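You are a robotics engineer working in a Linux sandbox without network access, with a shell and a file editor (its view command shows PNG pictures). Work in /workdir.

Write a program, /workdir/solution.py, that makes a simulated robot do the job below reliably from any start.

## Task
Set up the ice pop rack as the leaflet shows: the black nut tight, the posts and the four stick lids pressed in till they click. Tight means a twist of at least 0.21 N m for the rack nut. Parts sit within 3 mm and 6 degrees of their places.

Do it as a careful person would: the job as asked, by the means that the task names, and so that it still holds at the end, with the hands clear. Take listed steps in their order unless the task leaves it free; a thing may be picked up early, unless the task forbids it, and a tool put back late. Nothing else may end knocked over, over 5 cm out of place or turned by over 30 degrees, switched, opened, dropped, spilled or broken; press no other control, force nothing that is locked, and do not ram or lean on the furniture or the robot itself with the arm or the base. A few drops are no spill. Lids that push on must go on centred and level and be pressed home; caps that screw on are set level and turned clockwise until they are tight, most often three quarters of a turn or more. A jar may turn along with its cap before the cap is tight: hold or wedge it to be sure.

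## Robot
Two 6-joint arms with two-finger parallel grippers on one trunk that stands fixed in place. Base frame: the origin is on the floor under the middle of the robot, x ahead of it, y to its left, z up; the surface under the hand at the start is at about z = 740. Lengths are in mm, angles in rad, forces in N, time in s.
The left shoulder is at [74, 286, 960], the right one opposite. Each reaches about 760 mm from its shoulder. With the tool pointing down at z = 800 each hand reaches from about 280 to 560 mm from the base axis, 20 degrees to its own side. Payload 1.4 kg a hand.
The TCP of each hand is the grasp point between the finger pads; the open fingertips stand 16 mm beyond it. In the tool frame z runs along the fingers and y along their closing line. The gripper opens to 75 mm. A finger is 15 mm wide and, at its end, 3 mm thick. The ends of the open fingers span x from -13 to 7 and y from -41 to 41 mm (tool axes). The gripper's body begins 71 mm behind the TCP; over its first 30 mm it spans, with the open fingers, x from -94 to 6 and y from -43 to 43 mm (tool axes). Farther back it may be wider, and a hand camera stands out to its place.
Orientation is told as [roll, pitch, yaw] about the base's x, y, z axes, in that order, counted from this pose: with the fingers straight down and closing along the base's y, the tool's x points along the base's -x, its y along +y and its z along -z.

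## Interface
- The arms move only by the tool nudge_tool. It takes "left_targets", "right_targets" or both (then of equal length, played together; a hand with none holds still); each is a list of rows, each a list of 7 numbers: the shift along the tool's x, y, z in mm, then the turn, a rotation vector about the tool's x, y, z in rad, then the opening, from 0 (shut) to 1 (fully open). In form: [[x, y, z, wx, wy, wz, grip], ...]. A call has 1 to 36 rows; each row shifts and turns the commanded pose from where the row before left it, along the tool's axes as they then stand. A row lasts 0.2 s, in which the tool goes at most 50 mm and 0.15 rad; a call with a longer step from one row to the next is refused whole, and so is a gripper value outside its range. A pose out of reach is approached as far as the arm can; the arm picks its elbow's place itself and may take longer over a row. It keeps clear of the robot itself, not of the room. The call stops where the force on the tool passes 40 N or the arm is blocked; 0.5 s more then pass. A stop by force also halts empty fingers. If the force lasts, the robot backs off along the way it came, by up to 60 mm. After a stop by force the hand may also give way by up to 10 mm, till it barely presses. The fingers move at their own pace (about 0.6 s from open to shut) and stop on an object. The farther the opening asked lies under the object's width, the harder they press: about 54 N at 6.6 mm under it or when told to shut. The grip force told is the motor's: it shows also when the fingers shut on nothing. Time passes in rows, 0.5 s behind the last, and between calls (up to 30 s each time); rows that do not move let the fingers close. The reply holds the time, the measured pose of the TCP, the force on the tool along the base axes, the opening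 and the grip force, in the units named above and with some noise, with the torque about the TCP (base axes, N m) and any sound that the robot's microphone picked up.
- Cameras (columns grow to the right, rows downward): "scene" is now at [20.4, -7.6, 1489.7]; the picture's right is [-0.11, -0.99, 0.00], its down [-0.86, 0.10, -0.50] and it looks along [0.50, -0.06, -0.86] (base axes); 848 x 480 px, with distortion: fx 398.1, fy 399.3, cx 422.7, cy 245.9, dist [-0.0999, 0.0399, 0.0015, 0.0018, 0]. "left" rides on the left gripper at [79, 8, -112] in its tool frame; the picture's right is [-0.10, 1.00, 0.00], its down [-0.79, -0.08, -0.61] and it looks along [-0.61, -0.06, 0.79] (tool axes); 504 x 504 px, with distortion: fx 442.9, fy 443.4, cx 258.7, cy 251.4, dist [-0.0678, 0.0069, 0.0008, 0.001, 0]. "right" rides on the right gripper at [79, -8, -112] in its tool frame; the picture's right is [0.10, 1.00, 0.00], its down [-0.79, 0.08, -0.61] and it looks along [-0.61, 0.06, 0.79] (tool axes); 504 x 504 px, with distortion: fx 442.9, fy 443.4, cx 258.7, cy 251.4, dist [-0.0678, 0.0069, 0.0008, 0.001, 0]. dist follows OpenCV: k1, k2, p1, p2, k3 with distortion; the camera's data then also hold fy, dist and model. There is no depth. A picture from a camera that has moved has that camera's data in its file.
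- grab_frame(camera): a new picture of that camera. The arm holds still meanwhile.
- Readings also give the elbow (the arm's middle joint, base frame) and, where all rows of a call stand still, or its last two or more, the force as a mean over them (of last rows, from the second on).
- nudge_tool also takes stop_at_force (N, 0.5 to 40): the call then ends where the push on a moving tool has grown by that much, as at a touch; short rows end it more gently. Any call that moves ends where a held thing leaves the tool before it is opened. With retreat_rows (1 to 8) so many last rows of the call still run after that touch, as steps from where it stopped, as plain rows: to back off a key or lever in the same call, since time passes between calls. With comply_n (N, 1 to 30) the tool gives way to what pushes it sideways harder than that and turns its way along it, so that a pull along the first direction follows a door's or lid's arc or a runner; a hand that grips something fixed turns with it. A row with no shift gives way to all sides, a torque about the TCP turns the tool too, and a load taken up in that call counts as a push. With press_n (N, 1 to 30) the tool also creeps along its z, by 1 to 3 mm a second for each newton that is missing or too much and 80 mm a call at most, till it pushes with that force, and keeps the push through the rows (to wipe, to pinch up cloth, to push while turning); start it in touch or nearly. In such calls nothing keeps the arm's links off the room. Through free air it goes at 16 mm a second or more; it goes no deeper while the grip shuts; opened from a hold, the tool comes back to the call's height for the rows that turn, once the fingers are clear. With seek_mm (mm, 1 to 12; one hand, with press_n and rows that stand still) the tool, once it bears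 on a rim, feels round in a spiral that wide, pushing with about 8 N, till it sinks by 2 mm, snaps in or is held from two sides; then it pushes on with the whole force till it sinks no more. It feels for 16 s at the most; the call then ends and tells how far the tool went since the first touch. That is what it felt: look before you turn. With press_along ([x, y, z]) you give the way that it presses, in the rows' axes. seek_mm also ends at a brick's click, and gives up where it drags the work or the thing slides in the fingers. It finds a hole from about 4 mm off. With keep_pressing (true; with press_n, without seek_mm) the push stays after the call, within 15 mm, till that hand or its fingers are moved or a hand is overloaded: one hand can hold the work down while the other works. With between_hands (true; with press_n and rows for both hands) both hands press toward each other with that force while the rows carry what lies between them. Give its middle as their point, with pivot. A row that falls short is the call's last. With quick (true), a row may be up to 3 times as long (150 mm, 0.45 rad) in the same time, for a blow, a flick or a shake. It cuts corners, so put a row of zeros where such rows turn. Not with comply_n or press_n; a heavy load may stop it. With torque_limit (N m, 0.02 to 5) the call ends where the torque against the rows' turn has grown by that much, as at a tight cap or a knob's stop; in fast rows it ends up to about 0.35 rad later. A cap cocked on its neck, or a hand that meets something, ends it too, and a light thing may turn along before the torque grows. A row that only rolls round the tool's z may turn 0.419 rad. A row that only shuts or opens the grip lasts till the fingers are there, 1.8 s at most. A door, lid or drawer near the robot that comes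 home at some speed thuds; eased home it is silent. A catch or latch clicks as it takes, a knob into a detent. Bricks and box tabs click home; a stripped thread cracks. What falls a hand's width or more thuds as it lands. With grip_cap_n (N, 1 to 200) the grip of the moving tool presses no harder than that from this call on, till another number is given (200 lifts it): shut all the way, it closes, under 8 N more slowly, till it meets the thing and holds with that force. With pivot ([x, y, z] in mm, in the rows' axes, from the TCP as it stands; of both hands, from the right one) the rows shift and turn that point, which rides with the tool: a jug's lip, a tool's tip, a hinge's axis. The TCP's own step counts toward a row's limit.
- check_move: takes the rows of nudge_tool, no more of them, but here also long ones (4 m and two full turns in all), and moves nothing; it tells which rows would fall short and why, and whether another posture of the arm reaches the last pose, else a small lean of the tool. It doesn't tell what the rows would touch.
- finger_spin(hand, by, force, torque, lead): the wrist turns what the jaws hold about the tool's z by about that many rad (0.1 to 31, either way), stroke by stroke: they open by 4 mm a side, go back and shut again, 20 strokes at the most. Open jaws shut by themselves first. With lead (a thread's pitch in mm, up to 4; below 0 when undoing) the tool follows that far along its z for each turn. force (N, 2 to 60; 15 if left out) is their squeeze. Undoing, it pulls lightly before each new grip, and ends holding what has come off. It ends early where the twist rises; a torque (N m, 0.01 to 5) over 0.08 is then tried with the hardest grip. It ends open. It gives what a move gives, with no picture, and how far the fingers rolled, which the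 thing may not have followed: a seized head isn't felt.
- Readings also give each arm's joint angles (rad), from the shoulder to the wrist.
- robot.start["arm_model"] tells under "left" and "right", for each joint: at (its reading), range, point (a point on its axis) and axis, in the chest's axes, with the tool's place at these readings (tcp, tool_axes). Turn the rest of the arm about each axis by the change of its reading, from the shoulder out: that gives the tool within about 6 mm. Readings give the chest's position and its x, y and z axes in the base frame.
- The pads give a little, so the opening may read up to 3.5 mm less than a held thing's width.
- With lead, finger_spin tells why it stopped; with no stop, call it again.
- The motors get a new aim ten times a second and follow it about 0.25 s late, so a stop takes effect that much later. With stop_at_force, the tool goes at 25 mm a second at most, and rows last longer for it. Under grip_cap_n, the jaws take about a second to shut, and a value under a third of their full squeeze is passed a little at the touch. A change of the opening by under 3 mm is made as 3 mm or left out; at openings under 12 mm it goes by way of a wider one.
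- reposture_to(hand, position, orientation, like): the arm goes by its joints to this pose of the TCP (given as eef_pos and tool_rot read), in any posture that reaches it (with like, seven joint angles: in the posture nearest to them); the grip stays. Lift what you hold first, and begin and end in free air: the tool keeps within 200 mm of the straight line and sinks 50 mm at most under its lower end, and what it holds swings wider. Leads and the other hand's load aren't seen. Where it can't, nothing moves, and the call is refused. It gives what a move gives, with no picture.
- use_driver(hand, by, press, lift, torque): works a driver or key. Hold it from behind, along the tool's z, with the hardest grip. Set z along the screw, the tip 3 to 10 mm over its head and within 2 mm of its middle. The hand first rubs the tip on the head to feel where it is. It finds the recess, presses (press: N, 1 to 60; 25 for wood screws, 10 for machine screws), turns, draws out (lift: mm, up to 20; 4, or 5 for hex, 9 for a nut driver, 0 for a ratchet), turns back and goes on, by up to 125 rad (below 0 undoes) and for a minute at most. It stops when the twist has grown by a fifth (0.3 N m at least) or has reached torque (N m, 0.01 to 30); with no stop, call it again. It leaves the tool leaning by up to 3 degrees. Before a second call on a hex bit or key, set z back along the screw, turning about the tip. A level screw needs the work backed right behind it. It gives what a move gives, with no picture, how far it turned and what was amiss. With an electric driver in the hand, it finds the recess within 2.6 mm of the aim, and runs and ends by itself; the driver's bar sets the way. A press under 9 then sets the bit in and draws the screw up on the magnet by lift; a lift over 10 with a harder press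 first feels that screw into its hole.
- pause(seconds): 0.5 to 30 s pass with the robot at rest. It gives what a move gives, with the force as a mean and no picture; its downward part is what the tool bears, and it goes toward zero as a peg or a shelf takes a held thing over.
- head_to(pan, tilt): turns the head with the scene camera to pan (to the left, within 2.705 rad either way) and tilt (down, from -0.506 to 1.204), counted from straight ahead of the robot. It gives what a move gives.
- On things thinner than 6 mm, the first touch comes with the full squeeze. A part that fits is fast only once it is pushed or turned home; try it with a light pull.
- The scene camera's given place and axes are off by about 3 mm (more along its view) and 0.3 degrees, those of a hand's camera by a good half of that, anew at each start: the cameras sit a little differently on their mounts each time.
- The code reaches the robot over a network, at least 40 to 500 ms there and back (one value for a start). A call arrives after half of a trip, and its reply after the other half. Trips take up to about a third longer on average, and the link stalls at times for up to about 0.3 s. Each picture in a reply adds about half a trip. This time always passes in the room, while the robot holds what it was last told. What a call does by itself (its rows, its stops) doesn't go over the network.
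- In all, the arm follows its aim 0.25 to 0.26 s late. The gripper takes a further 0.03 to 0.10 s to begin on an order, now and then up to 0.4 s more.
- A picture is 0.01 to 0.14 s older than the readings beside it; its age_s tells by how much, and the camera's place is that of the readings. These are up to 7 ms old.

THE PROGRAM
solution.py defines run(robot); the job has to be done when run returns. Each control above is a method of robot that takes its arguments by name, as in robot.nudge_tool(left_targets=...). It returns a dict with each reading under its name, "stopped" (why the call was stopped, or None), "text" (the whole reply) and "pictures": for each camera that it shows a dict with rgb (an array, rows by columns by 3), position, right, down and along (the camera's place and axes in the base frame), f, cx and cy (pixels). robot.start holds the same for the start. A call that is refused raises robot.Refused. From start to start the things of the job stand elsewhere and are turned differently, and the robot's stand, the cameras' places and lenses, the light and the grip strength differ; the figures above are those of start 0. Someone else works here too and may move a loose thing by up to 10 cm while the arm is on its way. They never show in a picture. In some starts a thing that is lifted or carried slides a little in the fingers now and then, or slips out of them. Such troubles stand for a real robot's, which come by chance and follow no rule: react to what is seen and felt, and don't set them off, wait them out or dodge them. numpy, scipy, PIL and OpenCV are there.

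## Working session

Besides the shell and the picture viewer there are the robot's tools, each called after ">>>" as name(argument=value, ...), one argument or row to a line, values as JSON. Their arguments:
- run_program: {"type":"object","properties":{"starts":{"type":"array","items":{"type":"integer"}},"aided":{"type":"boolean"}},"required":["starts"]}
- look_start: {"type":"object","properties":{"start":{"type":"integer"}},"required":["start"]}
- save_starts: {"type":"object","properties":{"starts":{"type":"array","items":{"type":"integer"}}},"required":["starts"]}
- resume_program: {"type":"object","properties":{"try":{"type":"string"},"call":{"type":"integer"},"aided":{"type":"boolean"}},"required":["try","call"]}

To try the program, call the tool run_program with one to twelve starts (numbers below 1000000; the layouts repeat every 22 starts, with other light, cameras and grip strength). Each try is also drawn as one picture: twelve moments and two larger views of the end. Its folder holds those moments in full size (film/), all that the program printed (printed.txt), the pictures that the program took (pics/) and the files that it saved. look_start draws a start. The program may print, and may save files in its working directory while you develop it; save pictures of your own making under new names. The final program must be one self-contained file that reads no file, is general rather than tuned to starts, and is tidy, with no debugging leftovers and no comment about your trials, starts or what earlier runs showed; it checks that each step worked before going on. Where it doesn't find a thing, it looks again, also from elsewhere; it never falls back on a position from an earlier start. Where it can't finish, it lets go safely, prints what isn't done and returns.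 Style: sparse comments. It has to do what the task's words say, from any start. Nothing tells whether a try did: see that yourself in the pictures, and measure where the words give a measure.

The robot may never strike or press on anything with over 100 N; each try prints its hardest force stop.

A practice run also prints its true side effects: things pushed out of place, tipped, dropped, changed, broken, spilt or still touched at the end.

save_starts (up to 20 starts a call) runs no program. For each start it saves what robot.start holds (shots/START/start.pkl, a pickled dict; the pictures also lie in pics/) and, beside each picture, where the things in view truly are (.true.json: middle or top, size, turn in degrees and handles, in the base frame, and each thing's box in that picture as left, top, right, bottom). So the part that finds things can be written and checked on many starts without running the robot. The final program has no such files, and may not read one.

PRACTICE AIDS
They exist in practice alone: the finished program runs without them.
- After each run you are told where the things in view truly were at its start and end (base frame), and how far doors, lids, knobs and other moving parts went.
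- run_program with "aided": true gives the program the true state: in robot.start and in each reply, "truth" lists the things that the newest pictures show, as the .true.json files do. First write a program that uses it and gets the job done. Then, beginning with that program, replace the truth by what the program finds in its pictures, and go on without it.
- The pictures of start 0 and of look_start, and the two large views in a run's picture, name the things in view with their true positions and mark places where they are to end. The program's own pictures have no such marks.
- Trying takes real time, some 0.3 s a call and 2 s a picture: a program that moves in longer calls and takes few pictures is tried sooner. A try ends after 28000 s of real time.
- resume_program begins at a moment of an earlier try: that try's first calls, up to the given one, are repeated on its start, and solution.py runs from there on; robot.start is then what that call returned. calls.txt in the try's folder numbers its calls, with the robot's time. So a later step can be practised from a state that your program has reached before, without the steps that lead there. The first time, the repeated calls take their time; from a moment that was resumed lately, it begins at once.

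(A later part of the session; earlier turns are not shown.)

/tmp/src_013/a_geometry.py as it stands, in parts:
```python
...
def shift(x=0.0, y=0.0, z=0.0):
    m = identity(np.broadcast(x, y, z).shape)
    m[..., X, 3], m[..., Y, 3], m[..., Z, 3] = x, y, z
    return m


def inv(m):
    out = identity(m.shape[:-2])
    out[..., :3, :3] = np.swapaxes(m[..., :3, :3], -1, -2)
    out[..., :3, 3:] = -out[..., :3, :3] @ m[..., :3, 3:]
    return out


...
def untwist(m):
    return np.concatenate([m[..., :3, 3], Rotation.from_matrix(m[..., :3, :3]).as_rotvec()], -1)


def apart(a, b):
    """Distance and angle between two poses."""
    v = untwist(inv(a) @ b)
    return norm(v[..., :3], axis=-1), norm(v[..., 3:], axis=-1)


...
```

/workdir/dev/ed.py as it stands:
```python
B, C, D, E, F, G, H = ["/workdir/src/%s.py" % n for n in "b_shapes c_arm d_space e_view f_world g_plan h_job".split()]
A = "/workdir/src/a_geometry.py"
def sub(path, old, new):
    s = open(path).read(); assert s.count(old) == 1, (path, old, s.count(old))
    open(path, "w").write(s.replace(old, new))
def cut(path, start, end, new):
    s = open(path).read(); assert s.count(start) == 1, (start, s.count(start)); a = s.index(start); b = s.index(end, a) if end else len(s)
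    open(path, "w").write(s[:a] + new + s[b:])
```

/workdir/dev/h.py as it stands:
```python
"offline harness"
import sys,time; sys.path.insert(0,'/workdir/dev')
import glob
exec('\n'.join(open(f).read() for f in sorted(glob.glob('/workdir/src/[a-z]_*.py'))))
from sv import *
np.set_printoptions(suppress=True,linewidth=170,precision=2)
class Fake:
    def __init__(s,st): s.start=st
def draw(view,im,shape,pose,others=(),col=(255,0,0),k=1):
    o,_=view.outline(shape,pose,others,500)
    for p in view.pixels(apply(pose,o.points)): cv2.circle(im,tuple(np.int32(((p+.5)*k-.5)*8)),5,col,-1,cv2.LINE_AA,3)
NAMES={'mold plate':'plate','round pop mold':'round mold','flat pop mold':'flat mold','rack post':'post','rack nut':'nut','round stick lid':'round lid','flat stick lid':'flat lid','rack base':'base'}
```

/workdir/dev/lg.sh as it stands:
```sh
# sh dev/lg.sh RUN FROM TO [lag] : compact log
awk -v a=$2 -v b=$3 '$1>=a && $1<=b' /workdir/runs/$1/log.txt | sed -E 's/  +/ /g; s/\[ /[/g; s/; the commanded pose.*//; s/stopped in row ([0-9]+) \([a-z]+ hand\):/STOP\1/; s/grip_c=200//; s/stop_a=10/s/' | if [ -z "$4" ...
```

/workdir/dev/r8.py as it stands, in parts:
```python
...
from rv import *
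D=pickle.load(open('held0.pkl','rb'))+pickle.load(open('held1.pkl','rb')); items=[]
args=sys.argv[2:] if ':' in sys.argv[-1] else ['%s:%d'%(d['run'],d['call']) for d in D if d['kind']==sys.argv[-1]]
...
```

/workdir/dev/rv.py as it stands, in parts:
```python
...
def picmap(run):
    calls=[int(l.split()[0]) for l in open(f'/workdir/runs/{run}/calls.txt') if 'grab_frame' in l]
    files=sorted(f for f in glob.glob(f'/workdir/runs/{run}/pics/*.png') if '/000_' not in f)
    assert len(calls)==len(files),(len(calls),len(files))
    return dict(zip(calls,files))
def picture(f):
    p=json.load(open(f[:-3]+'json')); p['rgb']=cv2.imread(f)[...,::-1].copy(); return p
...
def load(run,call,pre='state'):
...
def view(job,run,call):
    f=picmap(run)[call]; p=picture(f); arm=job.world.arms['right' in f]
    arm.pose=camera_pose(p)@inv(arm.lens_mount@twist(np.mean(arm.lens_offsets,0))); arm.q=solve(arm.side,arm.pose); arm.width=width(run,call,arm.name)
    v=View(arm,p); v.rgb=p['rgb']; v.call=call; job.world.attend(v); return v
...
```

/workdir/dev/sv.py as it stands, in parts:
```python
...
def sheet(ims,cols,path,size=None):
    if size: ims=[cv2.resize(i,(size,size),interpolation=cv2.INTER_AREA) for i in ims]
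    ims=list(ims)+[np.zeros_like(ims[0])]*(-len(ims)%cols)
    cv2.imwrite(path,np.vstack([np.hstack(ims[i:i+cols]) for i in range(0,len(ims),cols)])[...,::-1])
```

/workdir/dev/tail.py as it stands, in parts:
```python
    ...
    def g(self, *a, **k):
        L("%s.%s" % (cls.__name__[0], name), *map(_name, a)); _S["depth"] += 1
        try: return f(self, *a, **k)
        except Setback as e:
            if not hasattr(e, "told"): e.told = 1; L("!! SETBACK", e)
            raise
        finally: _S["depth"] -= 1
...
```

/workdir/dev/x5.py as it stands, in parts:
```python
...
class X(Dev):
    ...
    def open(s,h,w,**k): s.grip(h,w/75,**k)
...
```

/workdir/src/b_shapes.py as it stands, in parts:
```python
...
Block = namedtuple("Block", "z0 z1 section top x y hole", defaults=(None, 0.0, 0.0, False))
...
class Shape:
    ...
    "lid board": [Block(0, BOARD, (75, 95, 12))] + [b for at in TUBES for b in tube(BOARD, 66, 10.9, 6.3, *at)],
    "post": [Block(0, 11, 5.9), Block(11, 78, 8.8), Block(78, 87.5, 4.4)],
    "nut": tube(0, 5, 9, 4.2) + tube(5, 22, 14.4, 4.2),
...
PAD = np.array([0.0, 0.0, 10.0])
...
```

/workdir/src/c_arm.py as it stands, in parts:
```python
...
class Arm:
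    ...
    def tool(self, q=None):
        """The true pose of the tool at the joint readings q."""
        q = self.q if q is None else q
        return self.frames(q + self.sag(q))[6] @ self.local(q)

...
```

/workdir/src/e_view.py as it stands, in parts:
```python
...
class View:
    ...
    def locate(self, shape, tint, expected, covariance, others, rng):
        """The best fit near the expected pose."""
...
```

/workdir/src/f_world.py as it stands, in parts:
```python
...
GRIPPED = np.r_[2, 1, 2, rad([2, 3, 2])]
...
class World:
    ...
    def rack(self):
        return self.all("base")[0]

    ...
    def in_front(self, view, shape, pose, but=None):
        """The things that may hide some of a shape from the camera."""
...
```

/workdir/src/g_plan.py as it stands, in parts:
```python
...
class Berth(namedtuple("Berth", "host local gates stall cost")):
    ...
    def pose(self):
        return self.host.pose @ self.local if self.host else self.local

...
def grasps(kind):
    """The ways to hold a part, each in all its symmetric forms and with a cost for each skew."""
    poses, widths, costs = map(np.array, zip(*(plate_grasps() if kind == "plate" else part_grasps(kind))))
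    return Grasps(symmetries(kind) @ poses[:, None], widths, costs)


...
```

View /tmp/m.png

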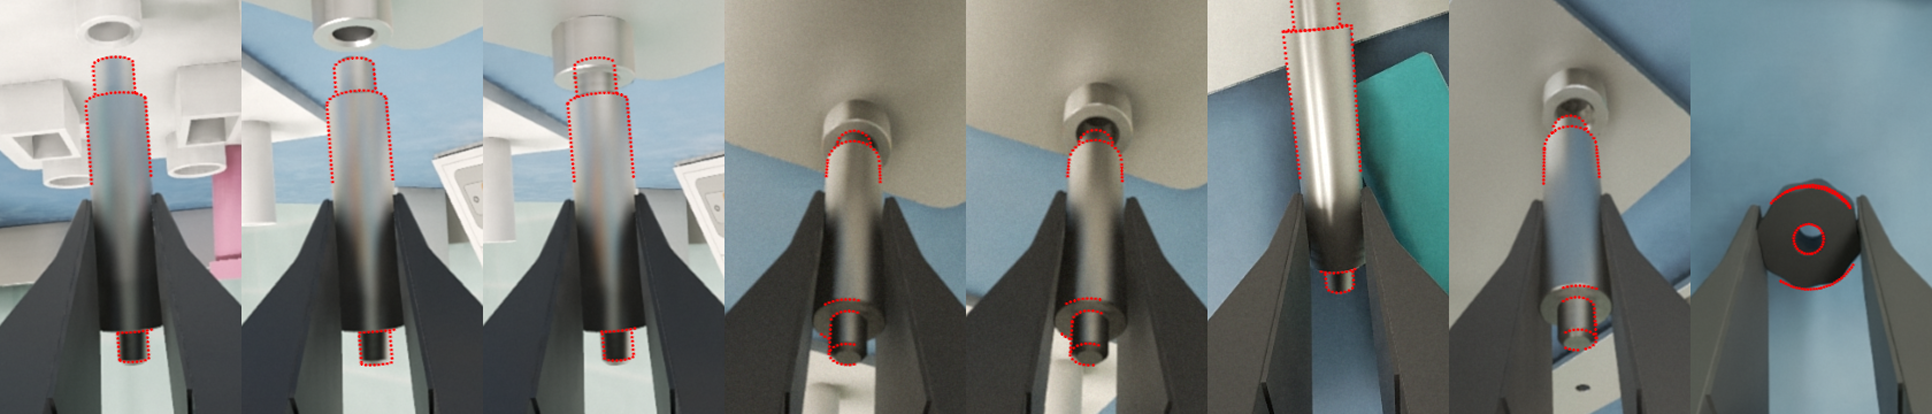

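```bash
cd /workdir/dev; cat > r9.py <<'EOF'
from rv import *
D=[d for d in pickle.load(open('held0.pkl','rb'))+pickle.load(open('held1.pkl','rb')) if d['kind']=='post']
VS=[]
for d in D:
    job=load(d['run'],d['state']); v=view(job,d['run'],d['call']); VS.append((d,job,v))
def test(blocks):
    shape=Shape(blocks); out=[]
    for d,job,v in VS:
        W=job.world; tool=v.arm.tool(v.q); g=grasps('post'); seen=inv(tool)@v.camera@d['seen']; ps=np.degrees(np.arccos(-g.poses[:,0,2,2]))
        forms=g.poses[(np.abs(g.widths-d['w'])<.6)&(np.abs(ps-d['pitch'])<1)].reshape(-1,4,4); dd,aa=apart(inv(forms),seen); grasp=forms[(dd+50*aa).argmin()]
        p=tool@inv(grasp); others=[o for o in W.in_front(v,shape,p) if o[0] is W.rack.shape]
        f=v.locate(shape,'grey',p,np.diag((GRIPPED*1.5)**2),others,W.rng); off=untwist(shift(*-PAD)@inv(tool)@f.pose@grasp@shift(*PAD))
        out.append([f.score,f.rank,*off[:3],*np.degrees(off[3:])])
    out=np.array(out); print(np.mean(out[:,:2],0).round(3),'med',np.median(out[:,2:7],0),'iqr',np.subtract(*np.percentile(out[:,2:7],[80,20],axis=0)),flush=True)
body=Block(11,78,8.8)
V=[[Block(0,11,5.9),body,Block(78,87.5,4.4)],
   [Block(0,11,5.9),body,Block(78,86.6,4.4),Block(86.6,88,4.4,3.1)],
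   [Block(0,1.3,4.6,5.9),Block(1.3,11,5.9),body,Block(78,86.6,4.4),Block(86.6,88,4.4,3.1)],
   [Block(0,1.3,4.6,5.9),Block(1.3,11,5.9),body,Block(78,86,4.4),Block(86,88,4.4,2.8)],
   [Block(0,11,5.9),body,Block(78,86.8,4.4)],
   [Block(0.5,11,5.9),body,Block(78,86.3,4.4)],
   [Block(0,11.5,5.9),Block(11.5,78,8.9),Block(78,86.8,4.4)],
   [Block(0,11,5.9),Block(11,78,8.9),Block(78,87,4.5),Block(87,88,4.5,3.5)]]
for b in V[int(sys.argv[1])*4:][:4]: test(b)
EOF
export OMP_NUM_THREADS=1 OPENBLAS_NUM_THREADS=1; python r9.py 0 > o0.txt & python r9.py 1 > o1.txt; wait; cat o0.txt o1.txt
```

```text
[0.66 0.63] med [-0.65 -0.03  0.84  0.04 -0.6 ] iqr [1.47 1.21 2.22 0.91 1.26]
[0.67 0.66] med [-0.54 -0.06  0.16  0.04 -0.23] iqr [1.45 1.15 1.97 0.86 1.2 ]
[0.66 0.64] med [-0.3  -0.01  0.37 -0.07  0.52] iqr [1.39 1.19 2.11 0.78 0.99]
[0.65 0.62] med [-0.41 -0.11  0.31 -0.14  0.72] iqr [1.17 1.16 1.47 0.69 0.79]
[0.66 0.64] med [-0.46 -0.04  0.09 -0.03 -0.77] iqr [1.4  1.2  2.27 0.78 1.27]
[0.64 0.63] med [-0.21 -0.05 -0.54  0.01 -0.33] iqr [1.41 1.19 1.91 0.6  1.19]
[0.67 0.66] med [-0.25 -0.01 -0.17  0.01 -0.45] iqr [1.48 1.18 1.99 0.58 1.46]
[0.67 0.64] med [-0.92 -0.08  0.76 -0.03 -0.31] iqr [1.33 1.18 2.1  0.72 1.27]
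```

```bash
cd /workdir/dev; python - <<'EOF'
from ed import *
sub(B,'''Block(78, 87.5, 4.4)]''','''Block(78, 86.6, 4.4), Block(86.6, 88, 4.4, 3.1)]''')
EOF
W=140 sh lg.sh 016_start4 26 135 | grep -E "J\.|SETB|lose|heard|STATE"; echo; W=140 sh lg.sh 016_start6 26 370 | grep -E "J\.(pick|survey|install|set_down)|SETB|lose|heard|STATE"
```

```text
 26 0.0 STATE [] cpu 25
 26 0.0 J.make_room
 26 0.0 J.pick flat lid[564.6 -8.3 763.3] l98 right w18 pitch50 skew0 cost6.2
 35 0.0 J.put flat lid[564.5 -8.6 782.9] l97 right w18 pitch50 skew0 cost6.2
 36 91.1 J.lower right lid board[418.8 -228.3 804.8] l0
 44 101.5 J.pick flat lid[643. -65.8 758. ] l107 right w10 pitch150 skew4 cost21.3
 52 0.0 J.put flat lid[649.7 -45.7 781. ] l104 right w10 pitch150 skew4 cost21.3
 53 126.8 J.lower right table[337.1 -455.9 758.4] l107
 62 136.0 J.install post
 62 136.0 J.pick post[334.4 333.2 793.2] l0 left w18 pitch30 skew0 cost1.6
 73 0.0 J.put post[336.1 330.5 817.4] l0 left w18 pitch30 skew0 cost1.6
 74 166.5 !! SETBACK the left arm was stopped: STOP13 the held thing left the tool
 74 166.5 J.let_go left
 74 166.5 W.lose post[513.1 87.7 852.8] l4
 75 167.4 J.install post
 75 167.4 J.scan (39, 3) 2
 80 0.0 J.scan (148, 3) 4
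 90 0.0 J.pick post[333.3 379.4 793.4] l0 left w18 pitch30 skew0 cost1.7
 99 0.0 J.put post[333.1 377.5 815.8] l1 left w18 pitch30 skew0 cost1.7
100 251.7 - l 23 at [525.7 104.4 872.6] F [-0.7 -0.6 0.5] Tz -0.04 w 0.0 held [530.5 109.7 818.4] heard: thud STOP17 the held thing left the
100 251.7 !! SETBACK the left arm was stopped: STOP17 the held thing left the tool
100 251.7 J.let_go left
100 251.7 W.lose post[529.4 103.2 861.7] l9
101 252.7 J.install post
101 252.7 J.scan (40, 3) 2
105 0.0 J.scan (142, 3) 4
111 0.0 W.lose post[701.2 77.1 852.6] l88
114 0.0 J.scan (462, 3) 10

 26 0.0 STATE [] cpu 25
 26 0.0 J.pick flat mold[383.2 159.5 758.7] l83 right w47 pitch40 skew8 cost8.8
 28 0.0 W.lose flat mold[382.3 159.5 759.5] l83
 28 0.0 !! SETBACK the flat mold lies otherwise than expected
 28 0.0 J.install post
 33 0.0 J.pick post[303.6 293.1 793.9] l0 left w18 pitch30 skew0 cost1.6
 42 126.0 !! SETBACK the left arm was stopped: STOP5 the held thing left the tool
 42 126.0 W.lose post[402.6 172.5 848.9] l1
 43 127.2 J.install post
123 0.0 J.pick post[303.6 292.7 793.3] l0 left w18 pitch30 skew0 cost1.6
126 0.0 W.lose post[303.6 292.7 793.3] l0
126 0.0 !! SETBACK the post lies otherwise than expected
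126 0.0 J.install post
141 0.0 J.pick post[583.2 178.7 865. ] l70 right w18 pitch10 skew0 cost0.1
143 0.0 W.lose post[583.2 178.7 865. ] l70
143 0.0 !! SETBACK the post lies otherwise than expected
143 0.0 J.survey
169 0.0 STATE [] cpu 141
169 0.0 J.install post
169 0.0 J.pick post[301.5 343.1 793.3] l0 left w18 pitch30 skew0 cost1.6
204 591.1 - l 6 at [415.3 -133.7 810. ] F [-0.5 2.2 18. ] Tz -0.03 w 16.8 held [416.2 -135.9 744.3] heard: snap 
208 598.2 STATE [('post', 142.0)] cpu 150
208 598.2 J.install post
208 598.2 J.pick post[205.9 357.5 858.6] l115 left w18 pitch70 skew0 cost3.8
216 615.5 W.lose post[205.9 357.5 858.6] l115
216 615.5 !! SETBACK the fingers missed the post
217 617.5 J.install post
221 0.0 J.pick post[303.9 293.2 793.3] l0 left w18 pitch10 skew0 cost0.0
223 0.0 W.lose post[303.9 293.1 793.3] l0
223 0.0 !! SETBACK the post lies otherwise than expected
223 0.0 J.install post
263 0.0 W.lose nut[252.7 703. 754.3] l91
282 0.0 J.pick flat mold[383.4 159.8 758.5] l82 right w47 pitch40 skew8 cost8.8
284 0.0 W.lose flat mold[383.4 159.8 758.5] l82
284 0.0 !! SETBACK the flat mold lies otherwise than expected
284 0.0 J.survey
304 0.0 W.lose post[303.9 293.2 793.3] l0
310 0.0 STATE [('post', 142.0)] cpu 216
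310 0.0 J.install post
323 0.0 J.pick flat mold[383.7 160.2 757.4] l82 right w47 pitch40 skew8 cost9.5
326 0.0 W.lose flat mold[383.3 160. 758.6] l82
326 0.0 !! SETBACK the flat mold lies otherwise than expected
326 0.0 J.install post
330 0.0 J.pick post[346.6 187.2 754.2] l92 left w18 pitch70 skew0 cost6.8
351 1000.5 J.pick post[419.8 141.8 793.8] l0 left w18 pitch10 skew0 cost0.0
369 1027.8 - l 3 at [418.1 140.9 805. ] F [-0.1 -1.3 15.6] Tz 0.03 w 16.8 held [419. 143.9 748.2] heard: snap 
```

```bash
cd /workdir/dev; cat > r10.py <<'EOF'
from rv import *
run=sys.argv[1]; pm=picmap(run); a,b=map(int,sys.argv[2:4]); ims=[]
for c in [c for c in pm if a<=c<=b][:12]:
    im=picture(pm[c])['rgb'][:380].copy(); cv2.putText(im,str(c),(5,372),0,.8,(255,255,0),2); ims.append(im)
sheet(ims,4,'/tmp/m.png'); im=cv2.imread('/tmp/m.png'); cv2.imwrite('/tmp/m.png',cv2.resize(im,None,fx=.8,fy=.8,interpolation=cv2.INTER_AREA))
EOF
python r10.py 016_start4 75 114; cp /tmp/m.png /tmp/m1.png; python r10.py 016_start6 28 58
```

```text
(no output)
```

View /tmp/m1.png

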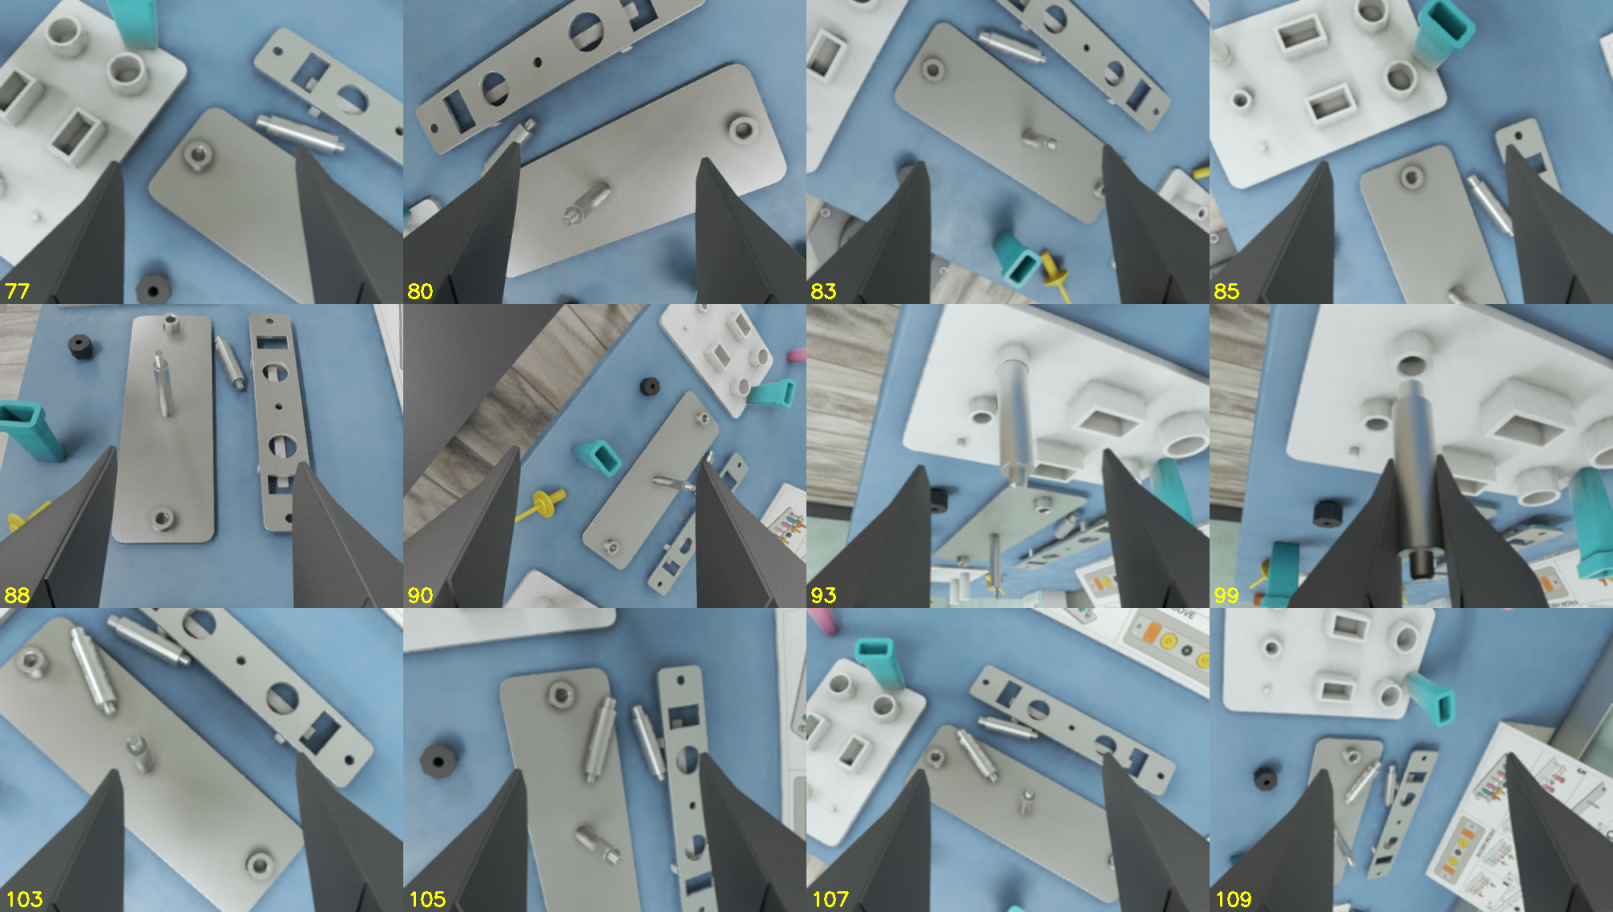

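View /tmp/m.png

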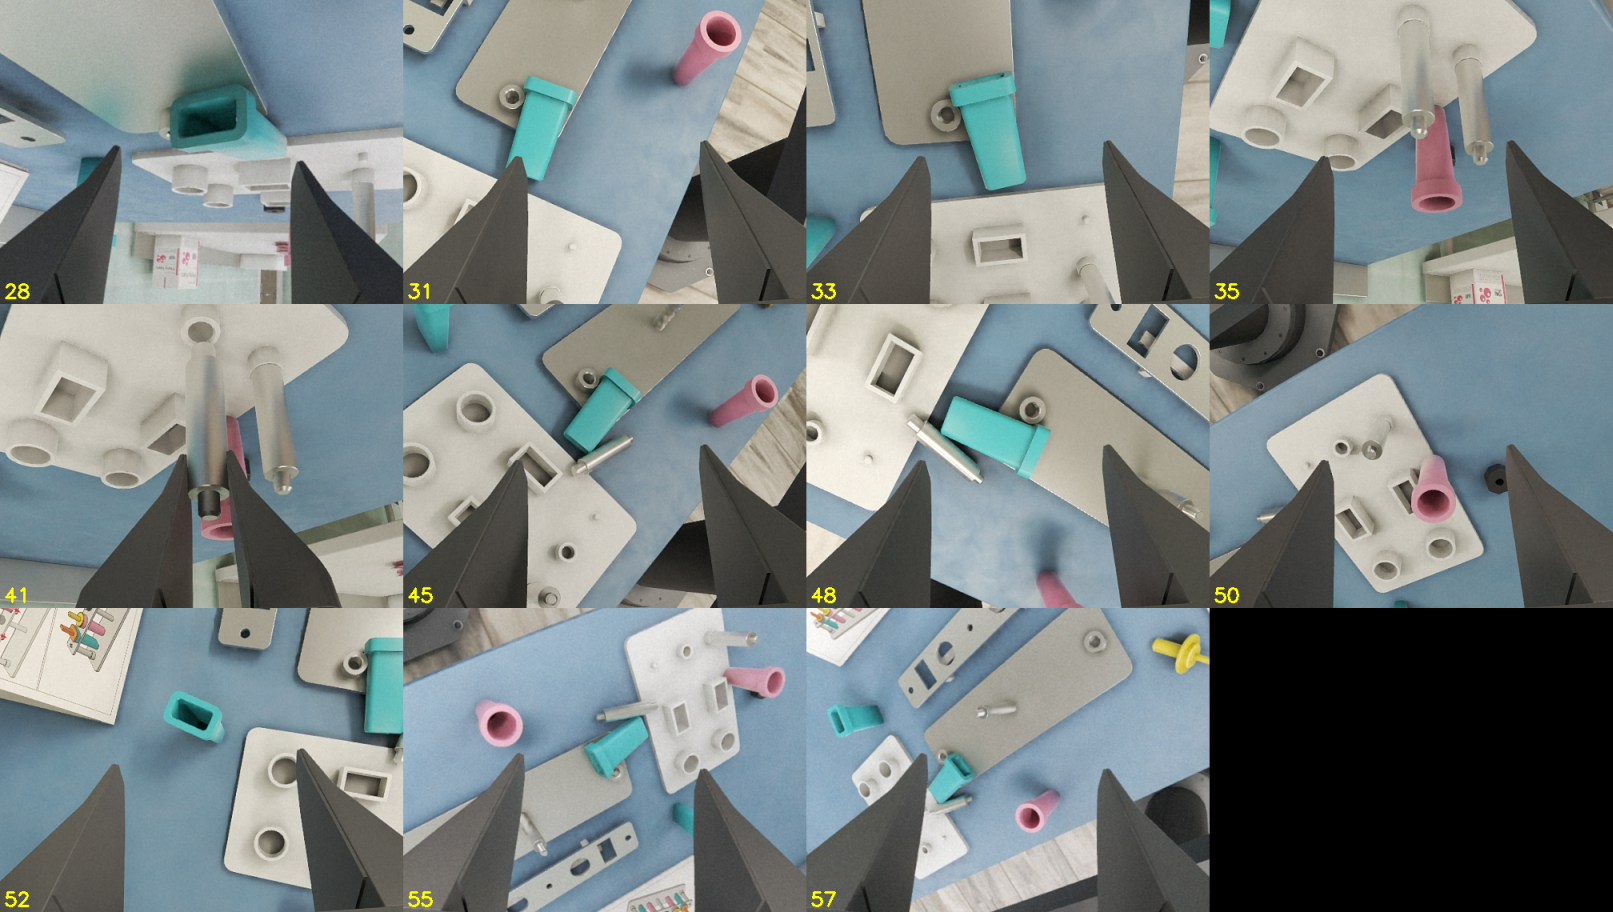

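```bash
cd /workdir && ls src dev && wc -l src/*
```

```text
dev:
a.png
armfit.py
b.png
ba.py
ba2.py
build.sh
c1.py
c2.py
cal2.py
cal3.py
cal4.py
cal5.py
caldata.pkl
calfix.py
ed.py
edges0.pkl
edges10.pkl
exp1.py
exp2.py
exp3.py
exp4.py
exp5.py
exp6.py
g1.py
g2.py
geo.py
h.py
held.py
held0.pkl
held1.pkl
kin.py
kin0.py
lg.sh
m1.py
m2.py
m3.py
mk.sh
mont.py
mot0.py
o0.txt
o1.txt
p1.py
p2.py
p3.py
p4.py
par.sh
px0.pkl
px10.pkl
q1.py
q2.py
q3.py
r1.py
r10.py
r2.py
r3.py
r4.py
r5.py
r6.py
r7.py
r7s.py
r8.py
r9.py
rv.py
sh1.py
sh2.py
sh3.py
sv.py
t.py
tail.py
truth.py
v1.py
v10.py
v2.py
v3.py
v4.py
v5.py
v6.py
v7.py
v8.py
v9.py
vis0.py
w0.pkl
w1.pkl
w10.pkl
w11.pkl
w12.pkl
w13.pkl
w14.pkl
w15.pkl
w16.pkl
w17.pkl
w18.pkl
w19.pkl
w2.pkl
w3.pkl
w4.pkl
w5.pkl
w6.pkl
w7.pkl
w8.pkl
w9.pkl
x5.py
x_look.py
x_nut.py

src:
a_geometry.py
b_shapes.py
c_arm.py
d_space.py
e_view.py
f_world.py
g_plan.py
h_job.py
   178 src/a_geometry.py
   247 src/b_shapes.py
   225 src/c_arm.py
   106 src/d_space.py
   262 src/e_view.py
   436 src/f_world.py
   236 src/g_plan.py
   467 src/h_job.py
  2157 total
```

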